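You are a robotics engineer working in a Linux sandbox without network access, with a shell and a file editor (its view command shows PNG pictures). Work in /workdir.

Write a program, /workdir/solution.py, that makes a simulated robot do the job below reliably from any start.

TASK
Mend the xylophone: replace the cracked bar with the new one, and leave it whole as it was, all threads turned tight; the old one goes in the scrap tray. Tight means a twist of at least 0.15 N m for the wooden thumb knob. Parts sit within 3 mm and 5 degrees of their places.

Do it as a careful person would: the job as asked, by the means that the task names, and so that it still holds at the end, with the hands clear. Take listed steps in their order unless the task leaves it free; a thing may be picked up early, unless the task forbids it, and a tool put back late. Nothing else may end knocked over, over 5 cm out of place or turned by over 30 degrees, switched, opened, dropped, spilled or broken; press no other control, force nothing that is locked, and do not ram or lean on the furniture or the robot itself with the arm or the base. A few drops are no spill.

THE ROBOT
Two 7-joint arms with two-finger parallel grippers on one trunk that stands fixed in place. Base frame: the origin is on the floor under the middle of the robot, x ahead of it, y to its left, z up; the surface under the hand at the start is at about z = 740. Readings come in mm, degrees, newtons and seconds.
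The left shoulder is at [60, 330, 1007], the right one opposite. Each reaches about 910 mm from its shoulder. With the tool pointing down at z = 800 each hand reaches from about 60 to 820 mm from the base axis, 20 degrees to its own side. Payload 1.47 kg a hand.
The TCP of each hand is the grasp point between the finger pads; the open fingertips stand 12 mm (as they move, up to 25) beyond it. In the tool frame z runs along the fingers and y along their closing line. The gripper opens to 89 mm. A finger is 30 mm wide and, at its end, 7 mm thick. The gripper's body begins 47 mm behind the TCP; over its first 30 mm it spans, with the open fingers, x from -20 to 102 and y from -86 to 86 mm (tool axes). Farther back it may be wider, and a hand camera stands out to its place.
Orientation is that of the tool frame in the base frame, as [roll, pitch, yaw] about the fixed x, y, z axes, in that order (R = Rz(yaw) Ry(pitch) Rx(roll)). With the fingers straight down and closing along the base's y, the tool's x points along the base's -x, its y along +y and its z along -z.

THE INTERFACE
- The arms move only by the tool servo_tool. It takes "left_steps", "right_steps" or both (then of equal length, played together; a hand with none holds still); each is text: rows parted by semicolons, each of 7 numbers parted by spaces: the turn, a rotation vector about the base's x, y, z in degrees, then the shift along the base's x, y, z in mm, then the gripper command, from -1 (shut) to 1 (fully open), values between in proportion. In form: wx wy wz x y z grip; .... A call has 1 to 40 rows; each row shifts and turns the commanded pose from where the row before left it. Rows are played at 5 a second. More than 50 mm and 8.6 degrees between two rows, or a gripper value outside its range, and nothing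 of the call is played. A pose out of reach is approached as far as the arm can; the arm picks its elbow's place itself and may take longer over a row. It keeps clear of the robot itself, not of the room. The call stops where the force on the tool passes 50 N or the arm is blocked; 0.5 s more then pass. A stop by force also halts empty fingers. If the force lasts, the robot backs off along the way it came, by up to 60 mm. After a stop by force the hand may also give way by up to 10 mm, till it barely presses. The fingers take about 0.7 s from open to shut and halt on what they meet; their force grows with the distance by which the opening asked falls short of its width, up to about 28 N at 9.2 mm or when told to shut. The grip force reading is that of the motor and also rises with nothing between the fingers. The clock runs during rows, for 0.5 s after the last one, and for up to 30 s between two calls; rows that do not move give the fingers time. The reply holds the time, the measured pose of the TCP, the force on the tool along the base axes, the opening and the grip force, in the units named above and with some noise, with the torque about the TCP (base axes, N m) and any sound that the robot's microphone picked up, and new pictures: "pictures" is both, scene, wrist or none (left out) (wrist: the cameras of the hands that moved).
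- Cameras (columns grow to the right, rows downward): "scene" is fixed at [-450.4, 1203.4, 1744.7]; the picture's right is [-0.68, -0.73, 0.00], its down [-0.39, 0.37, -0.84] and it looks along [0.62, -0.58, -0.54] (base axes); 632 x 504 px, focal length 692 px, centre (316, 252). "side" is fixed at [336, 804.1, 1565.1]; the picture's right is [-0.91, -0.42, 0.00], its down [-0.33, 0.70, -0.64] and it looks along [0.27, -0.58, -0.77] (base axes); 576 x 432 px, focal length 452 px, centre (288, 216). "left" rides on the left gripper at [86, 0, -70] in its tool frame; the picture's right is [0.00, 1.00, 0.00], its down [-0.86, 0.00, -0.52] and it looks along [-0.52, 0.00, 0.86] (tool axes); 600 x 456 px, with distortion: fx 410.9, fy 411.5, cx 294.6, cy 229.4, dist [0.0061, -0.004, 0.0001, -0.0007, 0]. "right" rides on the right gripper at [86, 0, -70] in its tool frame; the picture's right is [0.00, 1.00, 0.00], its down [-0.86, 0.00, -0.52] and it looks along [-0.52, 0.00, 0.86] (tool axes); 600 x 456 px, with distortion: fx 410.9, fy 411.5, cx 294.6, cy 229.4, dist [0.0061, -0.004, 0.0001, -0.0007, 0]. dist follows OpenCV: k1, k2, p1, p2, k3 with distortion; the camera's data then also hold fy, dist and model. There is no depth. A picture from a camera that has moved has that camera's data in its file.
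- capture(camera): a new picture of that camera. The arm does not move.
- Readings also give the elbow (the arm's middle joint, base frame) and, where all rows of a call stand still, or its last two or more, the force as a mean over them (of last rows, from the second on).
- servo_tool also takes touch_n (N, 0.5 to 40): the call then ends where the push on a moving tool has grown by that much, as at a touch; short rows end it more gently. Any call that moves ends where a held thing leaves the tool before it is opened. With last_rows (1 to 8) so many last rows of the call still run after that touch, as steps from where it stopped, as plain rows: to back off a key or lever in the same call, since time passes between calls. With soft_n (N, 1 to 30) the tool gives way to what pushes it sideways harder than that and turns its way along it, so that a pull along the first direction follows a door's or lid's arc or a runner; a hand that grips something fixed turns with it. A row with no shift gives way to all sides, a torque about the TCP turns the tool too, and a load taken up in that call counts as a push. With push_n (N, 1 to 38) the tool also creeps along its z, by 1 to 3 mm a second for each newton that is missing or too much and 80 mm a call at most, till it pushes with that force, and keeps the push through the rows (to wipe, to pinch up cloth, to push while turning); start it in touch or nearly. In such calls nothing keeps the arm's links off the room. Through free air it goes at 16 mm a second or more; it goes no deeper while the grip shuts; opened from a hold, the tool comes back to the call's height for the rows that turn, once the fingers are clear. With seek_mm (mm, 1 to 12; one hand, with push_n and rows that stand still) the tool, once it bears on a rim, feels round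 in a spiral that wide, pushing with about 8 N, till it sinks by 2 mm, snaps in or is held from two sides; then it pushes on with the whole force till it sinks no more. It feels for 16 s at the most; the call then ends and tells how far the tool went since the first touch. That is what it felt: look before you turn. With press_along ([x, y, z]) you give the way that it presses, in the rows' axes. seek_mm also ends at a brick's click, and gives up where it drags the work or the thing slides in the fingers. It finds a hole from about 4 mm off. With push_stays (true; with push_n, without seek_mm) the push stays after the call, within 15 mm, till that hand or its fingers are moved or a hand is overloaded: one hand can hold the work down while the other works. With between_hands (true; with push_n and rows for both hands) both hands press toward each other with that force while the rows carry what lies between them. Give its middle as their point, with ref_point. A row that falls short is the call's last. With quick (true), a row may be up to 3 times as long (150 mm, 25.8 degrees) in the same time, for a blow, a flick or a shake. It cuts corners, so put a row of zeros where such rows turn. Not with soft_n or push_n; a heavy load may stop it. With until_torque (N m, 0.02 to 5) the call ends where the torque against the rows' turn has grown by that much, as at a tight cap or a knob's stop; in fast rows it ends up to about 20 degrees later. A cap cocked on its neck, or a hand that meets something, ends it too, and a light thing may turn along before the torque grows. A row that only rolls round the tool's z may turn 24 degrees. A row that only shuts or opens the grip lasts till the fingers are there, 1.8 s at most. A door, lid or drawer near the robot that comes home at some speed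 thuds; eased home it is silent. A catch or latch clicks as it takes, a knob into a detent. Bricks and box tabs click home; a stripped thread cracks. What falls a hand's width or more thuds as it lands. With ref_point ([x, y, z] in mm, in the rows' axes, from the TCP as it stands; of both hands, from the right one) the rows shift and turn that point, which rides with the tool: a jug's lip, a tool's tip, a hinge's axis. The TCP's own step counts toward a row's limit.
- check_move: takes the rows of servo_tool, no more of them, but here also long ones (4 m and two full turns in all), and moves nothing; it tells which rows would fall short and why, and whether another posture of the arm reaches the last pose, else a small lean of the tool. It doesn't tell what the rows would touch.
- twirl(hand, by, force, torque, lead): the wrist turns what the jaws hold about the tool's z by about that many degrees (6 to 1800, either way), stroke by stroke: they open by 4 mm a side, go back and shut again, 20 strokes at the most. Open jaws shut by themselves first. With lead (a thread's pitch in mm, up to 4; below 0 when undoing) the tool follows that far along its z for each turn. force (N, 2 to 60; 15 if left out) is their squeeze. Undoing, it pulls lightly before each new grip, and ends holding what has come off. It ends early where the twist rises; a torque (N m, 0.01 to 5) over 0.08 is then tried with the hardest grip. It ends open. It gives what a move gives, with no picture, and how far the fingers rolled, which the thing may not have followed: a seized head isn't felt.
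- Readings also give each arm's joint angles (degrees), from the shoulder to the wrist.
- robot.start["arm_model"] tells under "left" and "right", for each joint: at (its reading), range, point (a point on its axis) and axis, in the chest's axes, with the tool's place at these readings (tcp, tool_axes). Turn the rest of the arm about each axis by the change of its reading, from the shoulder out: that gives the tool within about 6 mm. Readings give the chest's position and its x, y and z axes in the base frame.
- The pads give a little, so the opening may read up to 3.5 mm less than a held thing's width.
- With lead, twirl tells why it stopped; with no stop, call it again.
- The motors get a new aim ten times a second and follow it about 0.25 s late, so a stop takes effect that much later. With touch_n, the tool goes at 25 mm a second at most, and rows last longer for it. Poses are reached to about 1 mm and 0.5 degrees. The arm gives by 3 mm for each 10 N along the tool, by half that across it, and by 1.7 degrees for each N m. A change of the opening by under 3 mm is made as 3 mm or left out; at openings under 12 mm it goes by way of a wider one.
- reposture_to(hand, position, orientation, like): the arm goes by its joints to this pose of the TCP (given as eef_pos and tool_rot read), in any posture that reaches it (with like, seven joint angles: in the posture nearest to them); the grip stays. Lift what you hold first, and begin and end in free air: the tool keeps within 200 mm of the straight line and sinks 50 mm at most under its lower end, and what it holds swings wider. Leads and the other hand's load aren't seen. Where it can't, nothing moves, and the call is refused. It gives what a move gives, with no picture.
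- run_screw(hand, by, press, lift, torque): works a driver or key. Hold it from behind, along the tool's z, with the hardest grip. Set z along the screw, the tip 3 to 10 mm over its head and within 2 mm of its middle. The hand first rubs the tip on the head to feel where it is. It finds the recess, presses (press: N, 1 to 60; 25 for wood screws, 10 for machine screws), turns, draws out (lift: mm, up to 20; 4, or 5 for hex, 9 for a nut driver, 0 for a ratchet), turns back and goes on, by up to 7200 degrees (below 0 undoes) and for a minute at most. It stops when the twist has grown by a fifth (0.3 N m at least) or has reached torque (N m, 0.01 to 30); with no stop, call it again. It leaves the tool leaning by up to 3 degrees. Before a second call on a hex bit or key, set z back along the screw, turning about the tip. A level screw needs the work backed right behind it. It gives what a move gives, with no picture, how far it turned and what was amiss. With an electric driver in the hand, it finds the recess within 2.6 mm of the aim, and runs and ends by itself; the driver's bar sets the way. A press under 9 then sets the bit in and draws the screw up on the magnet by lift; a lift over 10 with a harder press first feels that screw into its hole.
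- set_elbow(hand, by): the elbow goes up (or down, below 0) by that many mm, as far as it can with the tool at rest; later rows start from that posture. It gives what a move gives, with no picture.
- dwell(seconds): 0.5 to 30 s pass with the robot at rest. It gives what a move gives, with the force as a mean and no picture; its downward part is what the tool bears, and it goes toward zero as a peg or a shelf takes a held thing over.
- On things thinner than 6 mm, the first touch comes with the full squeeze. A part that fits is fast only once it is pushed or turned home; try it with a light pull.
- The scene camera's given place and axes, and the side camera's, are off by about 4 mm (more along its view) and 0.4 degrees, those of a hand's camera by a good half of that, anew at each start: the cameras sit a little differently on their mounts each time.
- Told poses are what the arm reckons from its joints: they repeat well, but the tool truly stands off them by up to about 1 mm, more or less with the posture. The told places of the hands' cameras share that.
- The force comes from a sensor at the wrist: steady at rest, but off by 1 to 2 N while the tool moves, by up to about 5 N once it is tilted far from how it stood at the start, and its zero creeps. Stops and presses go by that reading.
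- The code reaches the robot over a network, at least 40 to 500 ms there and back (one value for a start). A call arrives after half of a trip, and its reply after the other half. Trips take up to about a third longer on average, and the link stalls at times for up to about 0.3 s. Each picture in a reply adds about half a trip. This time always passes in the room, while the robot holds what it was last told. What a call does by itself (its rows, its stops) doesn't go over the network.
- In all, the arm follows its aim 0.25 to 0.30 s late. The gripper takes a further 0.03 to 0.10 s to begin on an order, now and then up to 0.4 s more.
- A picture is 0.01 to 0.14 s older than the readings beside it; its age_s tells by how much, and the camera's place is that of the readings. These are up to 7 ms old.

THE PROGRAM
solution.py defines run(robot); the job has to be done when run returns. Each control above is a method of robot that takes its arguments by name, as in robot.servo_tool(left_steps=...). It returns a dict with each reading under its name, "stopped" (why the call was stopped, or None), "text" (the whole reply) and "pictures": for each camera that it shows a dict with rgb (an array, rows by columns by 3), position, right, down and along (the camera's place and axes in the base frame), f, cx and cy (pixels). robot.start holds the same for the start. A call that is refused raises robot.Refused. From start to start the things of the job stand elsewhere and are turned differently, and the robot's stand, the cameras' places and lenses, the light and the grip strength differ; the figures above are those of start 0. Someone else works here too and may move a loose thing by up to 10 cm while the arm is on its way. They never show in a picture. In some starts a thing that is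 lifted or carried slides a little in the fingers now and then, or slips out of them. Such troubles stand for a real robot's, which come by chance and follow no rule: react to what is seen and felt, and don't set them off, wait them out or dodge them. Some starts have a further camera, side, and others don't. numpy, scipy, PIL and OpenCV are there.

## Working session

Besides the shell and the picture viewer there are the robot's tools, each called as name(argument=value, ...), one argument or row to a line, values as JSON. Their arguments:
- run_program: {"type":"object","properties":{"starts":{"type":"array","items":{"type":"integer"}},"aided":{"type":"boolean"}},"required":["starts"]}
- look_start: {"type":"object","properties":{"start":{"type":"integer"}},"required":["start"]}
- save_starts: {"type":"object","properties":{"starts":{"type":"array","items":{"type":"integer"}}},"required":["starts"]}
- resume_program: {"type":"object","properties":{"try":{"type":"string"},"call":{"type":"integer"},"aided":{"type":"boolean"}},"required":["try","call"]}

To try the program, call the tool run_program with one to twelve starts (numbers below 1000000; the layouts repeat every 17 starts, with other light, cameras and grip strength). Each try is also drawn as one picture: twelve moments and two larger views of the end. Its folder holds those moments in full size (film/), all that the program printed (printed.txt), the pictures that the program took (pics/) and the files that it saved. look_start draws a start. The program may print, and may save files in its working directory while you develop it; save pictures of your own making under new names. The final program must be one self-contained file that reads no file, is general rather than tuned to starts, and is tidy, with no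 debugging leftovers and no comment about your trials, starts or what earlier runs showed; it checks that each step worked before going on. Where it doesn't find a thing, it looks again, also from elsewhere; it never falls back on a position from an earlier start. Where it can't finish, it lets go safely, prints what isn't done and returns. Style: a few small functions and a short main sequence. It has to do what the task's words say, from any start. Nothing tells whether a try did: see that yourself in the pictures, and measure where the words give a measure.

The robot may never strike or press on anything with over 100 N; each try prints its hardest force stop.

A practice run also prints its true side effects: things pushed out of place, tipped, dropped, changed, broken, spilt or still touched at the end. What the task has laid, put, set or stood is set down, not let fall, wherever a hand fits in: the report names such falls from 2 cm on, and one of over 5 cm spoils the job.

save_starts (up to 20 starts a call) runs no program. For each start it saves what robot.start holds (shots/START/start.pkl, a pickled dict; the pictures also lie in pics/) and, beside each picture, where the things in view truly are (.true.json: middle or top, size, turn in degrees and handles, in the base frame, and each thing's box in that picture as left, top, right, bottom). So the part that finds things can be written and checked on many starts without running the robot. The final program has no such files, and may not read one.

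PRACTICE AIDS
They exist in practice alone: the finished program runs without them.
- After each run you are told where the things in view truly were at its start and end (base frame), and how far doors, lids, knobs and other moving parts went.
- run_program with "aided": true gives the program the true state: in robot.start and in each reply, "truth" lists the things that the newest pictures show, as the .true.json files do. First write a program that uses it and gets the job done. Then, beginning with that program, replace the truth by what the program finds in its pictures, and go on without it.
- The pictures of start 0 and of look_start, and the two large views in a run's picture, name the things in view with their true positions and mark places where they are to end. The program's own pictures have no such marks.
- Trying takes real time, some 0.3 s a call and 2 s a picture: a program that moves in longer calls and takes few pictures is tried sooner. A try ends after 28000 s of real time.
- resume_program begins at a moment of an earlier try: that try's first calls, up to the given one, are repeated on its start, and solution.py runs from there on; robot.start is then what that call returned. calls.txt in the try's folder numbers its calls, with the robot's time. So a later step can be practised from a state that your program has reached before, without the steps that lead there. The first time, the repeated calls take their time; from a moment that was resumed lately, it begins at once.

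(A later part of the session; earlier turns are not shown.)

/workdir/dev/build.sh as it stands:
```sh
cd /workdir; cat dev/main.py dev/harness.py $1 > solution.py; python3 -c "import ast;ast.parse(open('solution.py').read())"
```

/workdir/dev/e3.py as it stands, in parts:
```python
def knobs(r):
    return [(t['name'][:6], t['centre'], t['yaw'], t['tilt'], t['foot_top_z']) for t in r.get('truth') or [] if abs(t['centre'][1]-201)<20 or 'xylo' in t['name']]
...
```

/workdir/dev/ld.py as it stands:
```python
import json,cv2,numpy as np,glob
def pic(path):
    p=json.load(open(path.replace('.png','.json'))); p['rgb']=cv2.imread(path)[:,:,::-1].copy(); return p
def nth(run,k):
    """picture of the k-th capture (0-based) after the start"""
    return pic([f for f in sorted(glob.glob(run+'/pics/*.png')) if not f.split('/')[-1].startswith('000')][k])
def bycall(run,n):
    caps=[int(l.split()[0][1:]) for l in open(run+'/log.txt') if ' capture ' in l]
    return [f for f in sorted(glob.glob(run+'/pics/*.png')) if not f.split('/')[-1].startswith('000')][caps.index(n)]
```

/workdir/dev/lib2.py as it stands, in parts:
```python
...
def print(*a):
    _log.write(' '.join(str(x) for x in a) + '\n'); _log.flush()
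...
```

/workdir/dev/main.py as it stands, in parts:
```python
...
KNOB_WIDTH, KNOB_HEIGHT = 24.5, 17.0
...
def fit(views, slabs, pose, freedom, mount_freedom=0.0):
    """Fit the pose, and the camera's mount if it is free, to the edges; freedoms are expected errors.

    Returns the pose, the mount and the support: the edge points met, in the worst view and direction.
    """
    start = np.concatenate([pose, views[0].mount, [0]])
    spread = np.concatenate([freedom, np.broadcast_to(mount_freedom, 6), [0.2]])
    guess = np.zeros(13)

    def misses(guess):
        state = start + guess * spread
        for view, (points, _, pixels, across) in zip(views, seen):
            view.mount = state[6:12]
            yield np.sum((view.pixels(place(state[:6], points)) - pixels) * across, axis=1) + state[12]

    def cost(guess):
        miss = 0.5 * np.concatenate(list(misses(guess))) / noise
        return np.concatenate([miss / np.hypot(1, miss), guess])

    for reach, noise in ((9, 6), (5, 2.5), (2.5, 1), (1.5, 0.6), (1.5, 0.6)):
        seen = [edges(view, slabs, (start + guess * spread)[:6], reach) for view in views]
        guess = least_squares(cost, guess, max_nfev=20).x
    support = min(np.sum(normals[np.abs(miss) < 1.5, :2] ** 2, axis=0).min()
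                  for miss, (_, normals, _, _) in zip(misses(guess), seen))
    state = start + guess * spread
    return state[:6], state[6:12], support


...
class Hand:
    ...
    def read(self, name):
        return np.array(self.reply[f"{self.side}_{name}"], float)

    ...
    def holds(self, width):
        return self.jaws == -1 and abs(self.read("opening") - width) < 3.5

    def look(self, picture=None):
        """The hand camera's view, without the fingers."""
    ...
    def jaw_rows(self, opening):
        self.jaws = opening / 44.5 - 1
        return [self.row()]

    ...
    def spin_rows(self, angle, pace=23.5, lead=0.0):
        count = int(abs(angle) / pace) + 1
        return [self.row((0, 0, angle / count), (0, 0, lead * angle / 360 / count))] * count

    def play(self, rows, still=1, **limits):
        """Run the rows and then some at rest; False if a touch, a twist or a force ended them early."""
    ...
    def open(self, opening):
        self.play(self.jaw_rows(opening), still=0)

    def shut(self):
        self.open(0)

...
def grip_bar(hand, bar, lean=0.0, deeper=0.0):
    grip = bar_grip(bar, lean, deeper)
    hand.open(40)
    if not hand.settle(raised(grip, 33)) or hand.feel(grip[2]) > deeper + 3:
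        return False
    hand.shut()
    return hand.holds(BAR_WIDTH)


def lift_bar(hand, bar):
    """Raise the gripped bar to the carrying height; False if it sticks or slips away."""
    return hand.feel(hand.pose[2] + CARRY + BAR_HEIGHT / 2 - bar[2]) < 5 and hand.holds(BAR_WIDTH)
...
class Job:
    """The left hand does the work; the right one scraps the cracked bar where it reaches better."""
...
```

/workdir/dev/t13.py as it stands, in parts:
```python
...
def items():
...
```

View /workdir/runs/020_start1/film.png

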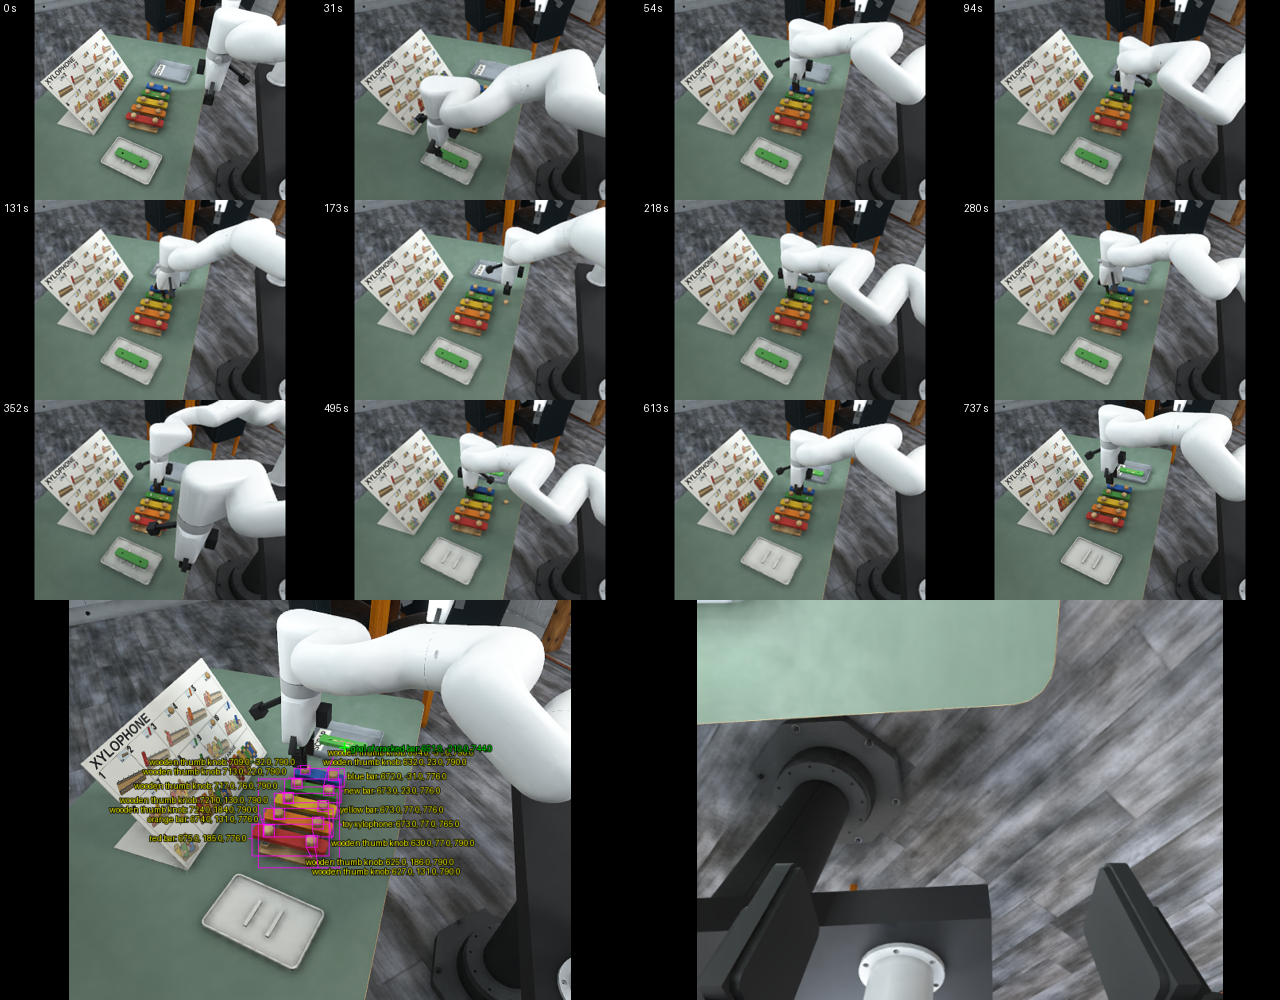

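```bash
cd /workdir; python3 - <<'E'
import cv2,numpy as np
fs=['077_left','080_left','194_left','205_left']
im=[cv2.imread(f'runs/020_start3/pics/{f}.png') for f in fs]
cv2.imwrite('dev/m.png',np.vstack([np.hstack(im[:2]),np.hstack(im[2:])]))
E
```

```text
(no output)
```

View /workdir/dev/m.png

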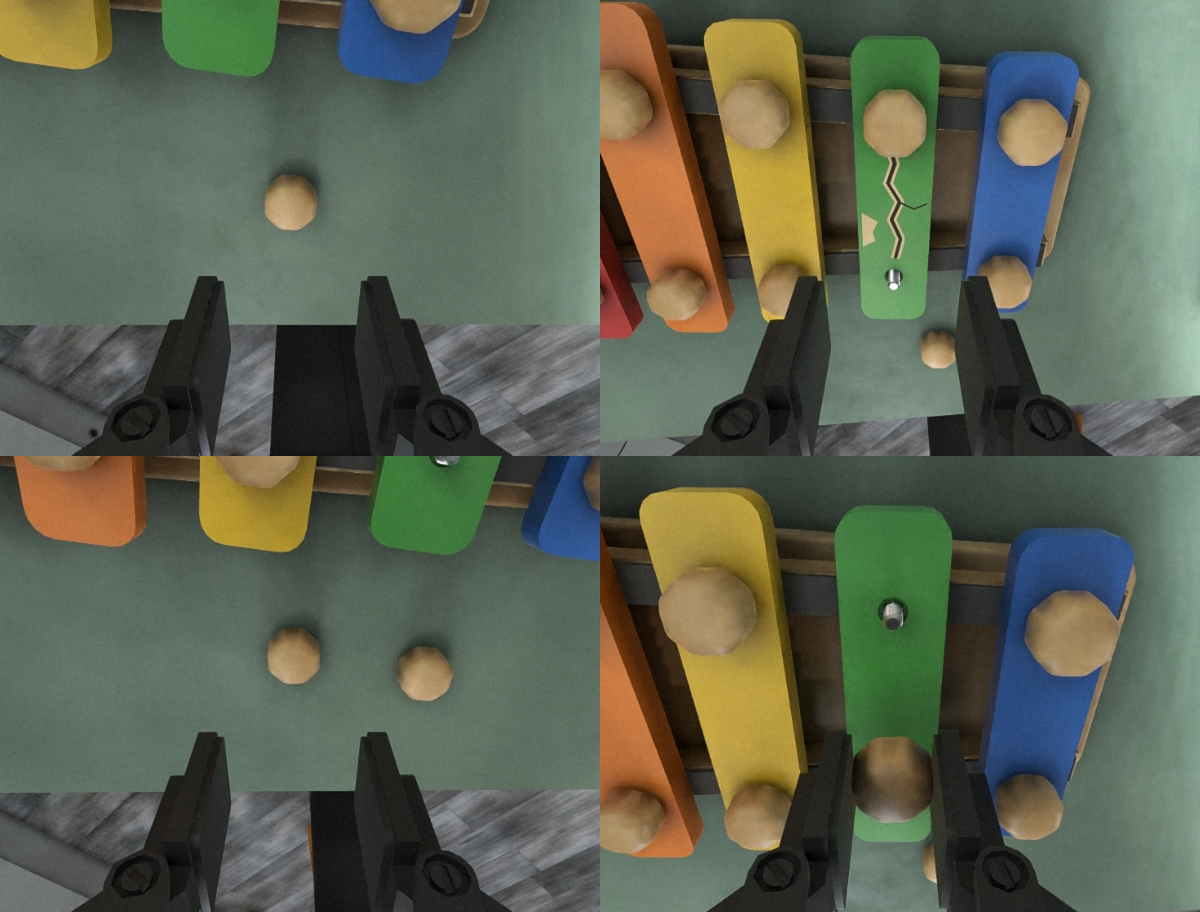

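```bash
cd /workdir; cp dev/main.py dev/main_020.py; time python3 dev/t14.py '020_*'
python3 - <<'E'
s=open('/workdir/dev/main.py').read()
s=s.replace("for reach, noise in ((9, 6), (5, 2.5), (2.5, 1), (1.5, 0.6), (1.5, 0.6)):","for reach, noise in ((2 * freedom[0], 8), (9, 5), (5, 2.5), (2.5, 1), (1.5, 0.6), (1.5, 0.6)):")
open('/workdir/dev/main.py','w').write(s)
E
time python3 dev/t14.py '020_*'
```

```text
xylophone 43 median [0.39, 63.0, 0.39, 63.0, 0.1]
  low score [(0.24, 44, 0.25, 43, 0.2, 'start4', '143'), (0.26, 48, 0.26, 48, 0.1, 'start12', '141'), (0.27, 48, 0.28, 48, 0.1, 'start16', '149')]
  low support [(0.39, 31, 0.39, 31, 0.0, 'start11', '5'), (0.43, 35, 0.43, 35, 0.0, 'start1', '5'), (0.42, 42, 0.41, 44, 0.1, 'start15', '5')]
  moved [(0.41, 68, 0.4, 68, 0.3, 'start1', '69'), (0.42, 73, 0.42, 73, 0.3, 'start1', '160')]
new bar 30 median [0.91, 36.0, 0.91, 36.0, 0.2]
  low score [(0.81, 28, 0.81, 28, 0.2, 'start22', '159'), (0.83, 36, 0.82, 36, 0.1, 'start3', '154'), (0.85, 35, 0.84, 35, 0.2, 'start10', '176')]
  low support [(0.87, 19, 0.87, 19, 0.1, 'start4', '13'), (0.91, 22, 0.91, 22, 0.2, 'start22', '13'), (0.81, 28, 0.81, 28, 0.2, 'start22', '159')]
  moved [(0.93, 36, 0.93, 36, 0.3, 'start1', '162'), (0.87, 36, 0.87, 36, 0.3, 'start1', '178')]
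knob 47 median [0.97, 18.0, 0.97, 18.0, 0.2]
  low score [(0.72, 9, 0.72, 9, 0.2, 'start10', '245'), (0.78, 12, 0.76, 11, 0.2, 'start1', '246'), (0.94, 16, 0.94, 16, 0.2, 'start25', '216')]
  low support [(0.72, 9, 0.72, 9, 0.2, 'start10', '245'), (0.78, 12, 0.76, 11, 0.2, 'start1', '246'), (0.94, 16, 0.94, 16, 0.2, 'start25', '216')]
  moved [(0.96, 18, 0.96, 18, 0.3, 'start22', '56'), (0.96, 18, 0.96, 18, 0.2, 'start1', '66')]
scrap tray 22 median [0.695, 72.0, 0.695, 72.0, 0.2]
  low score [(0.52, 72, 0.52, 72, 0.2, 'start11', '123'), (0.54, 72, 0.54, 72, 0.1, 'start12', '124'), (0.54, 72, 0.54, 72, 0.1, 'start3', '132')]
  low support [(0.74, 72, 0.74, 72, 0.3, 'start1', '127'), (0.71, 72, 0.71, 72, 0.3, 'start1', '140'), (0.56, 72, 0.56, 72, 0.3, 'start1', '154')]
  moved [(0.69, 72, 0.69, 0, 13.5, 'start4', '107'), (0.74, 72, 0.74, 72, 0.3, 'start1', '127')]
cracked bar 21 median [0.76, 35.0, 0.76, 35.0, 0.1]
  low score [(0.72, 34, 0.72, 34, 0.1, 'start3', '120'), (0.73, 34, 0.73, 34, 0.1, 'start22', '121'), (0.73, 36, 0.73, 36, 0.1, 'start15', '131')]
  low support [(0.83, 29, 0.83, 29, 0.2, 'start25', '124'), (0.77, 33, 0.77, 33, 0.2, 'start10', '154'), (0.79, 33, 0.79, 33, 0.1, 'start15', '145')]
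  moved [(0.75, 36, 0.75, 36, 0.2, 'start1', '142'), (0.78, 34, 0.77, 34, 0.2, 'start1', '156')]
xylophone 43 median [0.39, 63.0, 0.39, 63.0, 0.1]
  low score [(0.24, 44, 0.25, 43, 0.2, 'start4', '143'), (0.26, 48, 0.26, 48, 0.1, 'start12', '141'), (0.27, 48, 0.28, 48, 0.1, 'start16', '149')]
  low support [(0.39, 31, 0.39, 31, 0.0, 'start11', '5'), (0.43, 35, 0.43, 35, 0.0, 'start1', '5'), (0.42, 42, 0.41, 44, 0.1, 'start15', '5')]
  moved [(0.41, 68, 0.4, 68, 0.3, 'start1', '69'), (0.42, 73, 0.42, 73, 0.3, 'start1', '160')]
new bar 30 median [0.91, 36.0, 0.91, 36.0, 0.2]
  low score [(0.81, 28, 0.81, 28, 0.2, 'start22', '159'), (0.83, 36, 0.82, 36, 0.1, 'start3', '154'), (0.85, 35, 0.84, 35, 0.2, 'start10', '176')]
  low support [(0.87, 19, 0.87, 19, 0.1, 'start4', '13'), (0.91, 22, 0.91, 22, 0.2, 'start22', '13'), (0.81, 28, 0.81, 28, 0.2, 'start22', '159')]
  moved [(0.93, 36, 0.93, 36, 0.3, 'start1', '162'), (0.87, 36, 0.87, 36, 0.3, 'start1', '178')]
knob 47 median [0.97, 18.0, 0.97, 18.0, 0.2]
  low score [(0.72, 9, 0.72, 9, 0.2, 'start10', '245'), (0.78, 12, 0.76, 11, 0.2, 'start1', '246'), (0.94, 16, 0.94, 16, 0.2, 'start25', '216')]
  low support [(0.72, 9, 0.72, 9, 0.2, 'start10', '245'), (0.78, 12, 0.76, 11, 0.2, 'start1', '246'), (0.94, 16, 0.94, 16, 0.2, 'start25', '216')]
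  moved [(0.96, 18, 0.96, 18, 0.3, 'start22', '56'), (0.96, 18, 0.96, 18, 0.2, 'start1', '66')]
scrap tray 22 median [0.695, 72.0, 0.695, 72.0, 0.2]
  low score [(0.52, 72, 0.52, 72, 0.2, 'start11', '123'), (0.54, 72, 0.54, 72, 0.1, 'start12', '124'), (0.54, 72, 0.54, 72, 0.1, 'start3', '132')]
  low support [(0.74, 72, 0.74, 72, 0.3, 'start1', '127'), (0.71, 72, 0.71, 72, 0.3, 'start1', '140'), (0.56, 72, 0.56, 72, 0.3, 'start1', '154')]
  moved [(0.69, 72, 0.69, 0, 13.5, 'start4', '107'), (0.74, 72, 0.74, 72, 0.3, 'start1', '127')]
cracked bar 21 median [0.76, 35.0, 0.76, 35.0, 0.1]
  low score [(0.72, 34, 0.72, 34, 0.1, 'start3', '120'), (0.73, 34, 0.73, 34, 0.1, 'start22', '121'), (0.73, 36, 0.73, 36, 0.1, 'start15', '131')]
  low support [(0.83, 29, 0.83, 29, 0.2, 'start25', '124'), (0.77, 33, 0.77, 33, 0.2, 'start10', '154'), (0.79, 33, 0.79, 33, 0.1, 'start15', '145')]
  moved [(0.75, 36, 0.75, 36, 0.2, 'start1', '142'), (0.78, 34, 0.77, 34, 0.2, 'start1', '156')]
real	0m56.969s
user	0m55.722s
sys	0m0.328s

real	0m58.856s
user	0m58.179s
sys	0m0.241s
```

```bash
cd /workdir; cat > dev/t15.py <<'E'
# basin of the edge fit: perturbed starts, two versions of the code
import sys,re,pickle,importlib; sys.path.insert(0,'dev')
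from ld import *
from multiprocessing import Pool
num=lambda s:np.array([float(x) for x in re.findall(r'-?\d+\.?\d*',s)])
class R: pass
def one(a):
    mod,run=a; M=importlib.import_module(mod); res=[]; rng=np.random.default_rng(1)
    r=R(); r.start=pickle.load(open('shots/0/start.pkl','rb')); j=M.Job(r)
    th={'xylophone':j.xylophone,'new bar':j.new,'cracked bar':j.old,'scrap tray':j.tray,'knob':j.knobs[M.STUD_X]}
    files=[f for f in sorted(glob.glob(run+'/pics/*.png')) if not f.split('/')[-1].startswith('000')]; k=-1; st={}; L=open(run+'/log.txt').read().split('\n'); cnt={}
    for i,l in enumerate(L):
        m=re.search(r'(servo|repos) ([lr]) .*\| p (\S+ \S+ \S+) r (\S+ \S+ \S+) .* op (\S+)',l)
        if m: st[m[2]]=(num(m[3]),num(m[4]),float(m[5]))
        if ' capture ' in l: k+=1; cam=l.split()[2]
        m=re.search(r'< match \(pic(\d+), (.*)\) = \(\[(.*)\], (.*)\)',l)
        if m and m[1]!='0' and cam in('left','right') and '< fit' in L[i+1]:
            cnt[m[2]]=cnt.get(m[2],0)+1
            if m[2]=='xylophone' and cnt[m[2]]%4!=1: continue
            h=getattr(j,cam); p,ro,op=st[cam[0]]; h.reply={cam+'_eef_pos':p,cam+'_tool_rot':ro,cam+'_opening':op}
            f=re.search(r'= \(\[(.*)\], \[(.*)\], (.*)\)',L[i+1]); h.mount=num(f[2]); v=h.look(pic(files[k])); t=th[m[2]]
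            if float(f[3])<8: continue
            for q in range(4):
                d=rng.normal(size=6)*[5,5,0,0,0,0 if m[2]=='knob' else 2]*(0.5 if m[2]=='knob' else 1)
                pose,_,sup=M.fit([v],t.slabs,num(m[3])+d,t.freedom)
                e=np.linalg.norm((pose-num(f[1]))[:3]); res.append((m[2],'ok' if e<1.5 and sup>8 else 'WRONG' if sup>8 else 'none'))
    return res
if __name__=='__main__':
    import collections
    for mod in sys.argv[2:]:
        with Pool(4) as p: out=sum(p.map(one,[(mod,r) for r in sorted(glob.glob('runs/'+sys.argv[1]))]),[])
        print(mod,sorted(collections.Counter(out).items()))
E
nproc; OMP_NUM_THREADS=1 python3 dev/t15.py '020_*' main_020 main
```

```text
2
main_020 [(('cracked bar', 'WRONG'), 1), (('cracked bar', 'none'), 10), (('cracked bar', 'ok'), 73), (('knob', 'ok'), 188), (('new bar', 'none'), 11), (('new bar', 'ok'), 109), (('scrap tray', 'none'), 11), (('scrap tray', 'ok'), 73), (('xylophone', 'ok'), 172)]
main [(('cracked bar', 'none'), 1), (('cracked bar', 'ok'), 83), (('knob', 'ok'), 188), (('new bar', 'ok'), 120), (('scrap tray', 'ok'), 84), (('xylophone', 'ok'), 172)]
```

```bash
cd /workdir; python3 - <<'E'
s=open('/workdir/dev/main.py').read()
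s=s.replace("""    hand.shut()
    hand.play(hand.jaw_rows(35) + hand.spin_rows(90))
    hand.shut()
    return hand.holds(KNOB_WIDTH)
""","""    hand.shut()
    if hand.holds(KNOB_WIDTH):
        hand.play(hand.jaw_rows(35) + hand.spin_rows(90))
        hand.shut()
    return hand.holds(KNOB_WIDTH)
""")
open('/workdir/dev/main.py','w').write(s)
E
sh dev/build.sh
```

```text
(no output)
```

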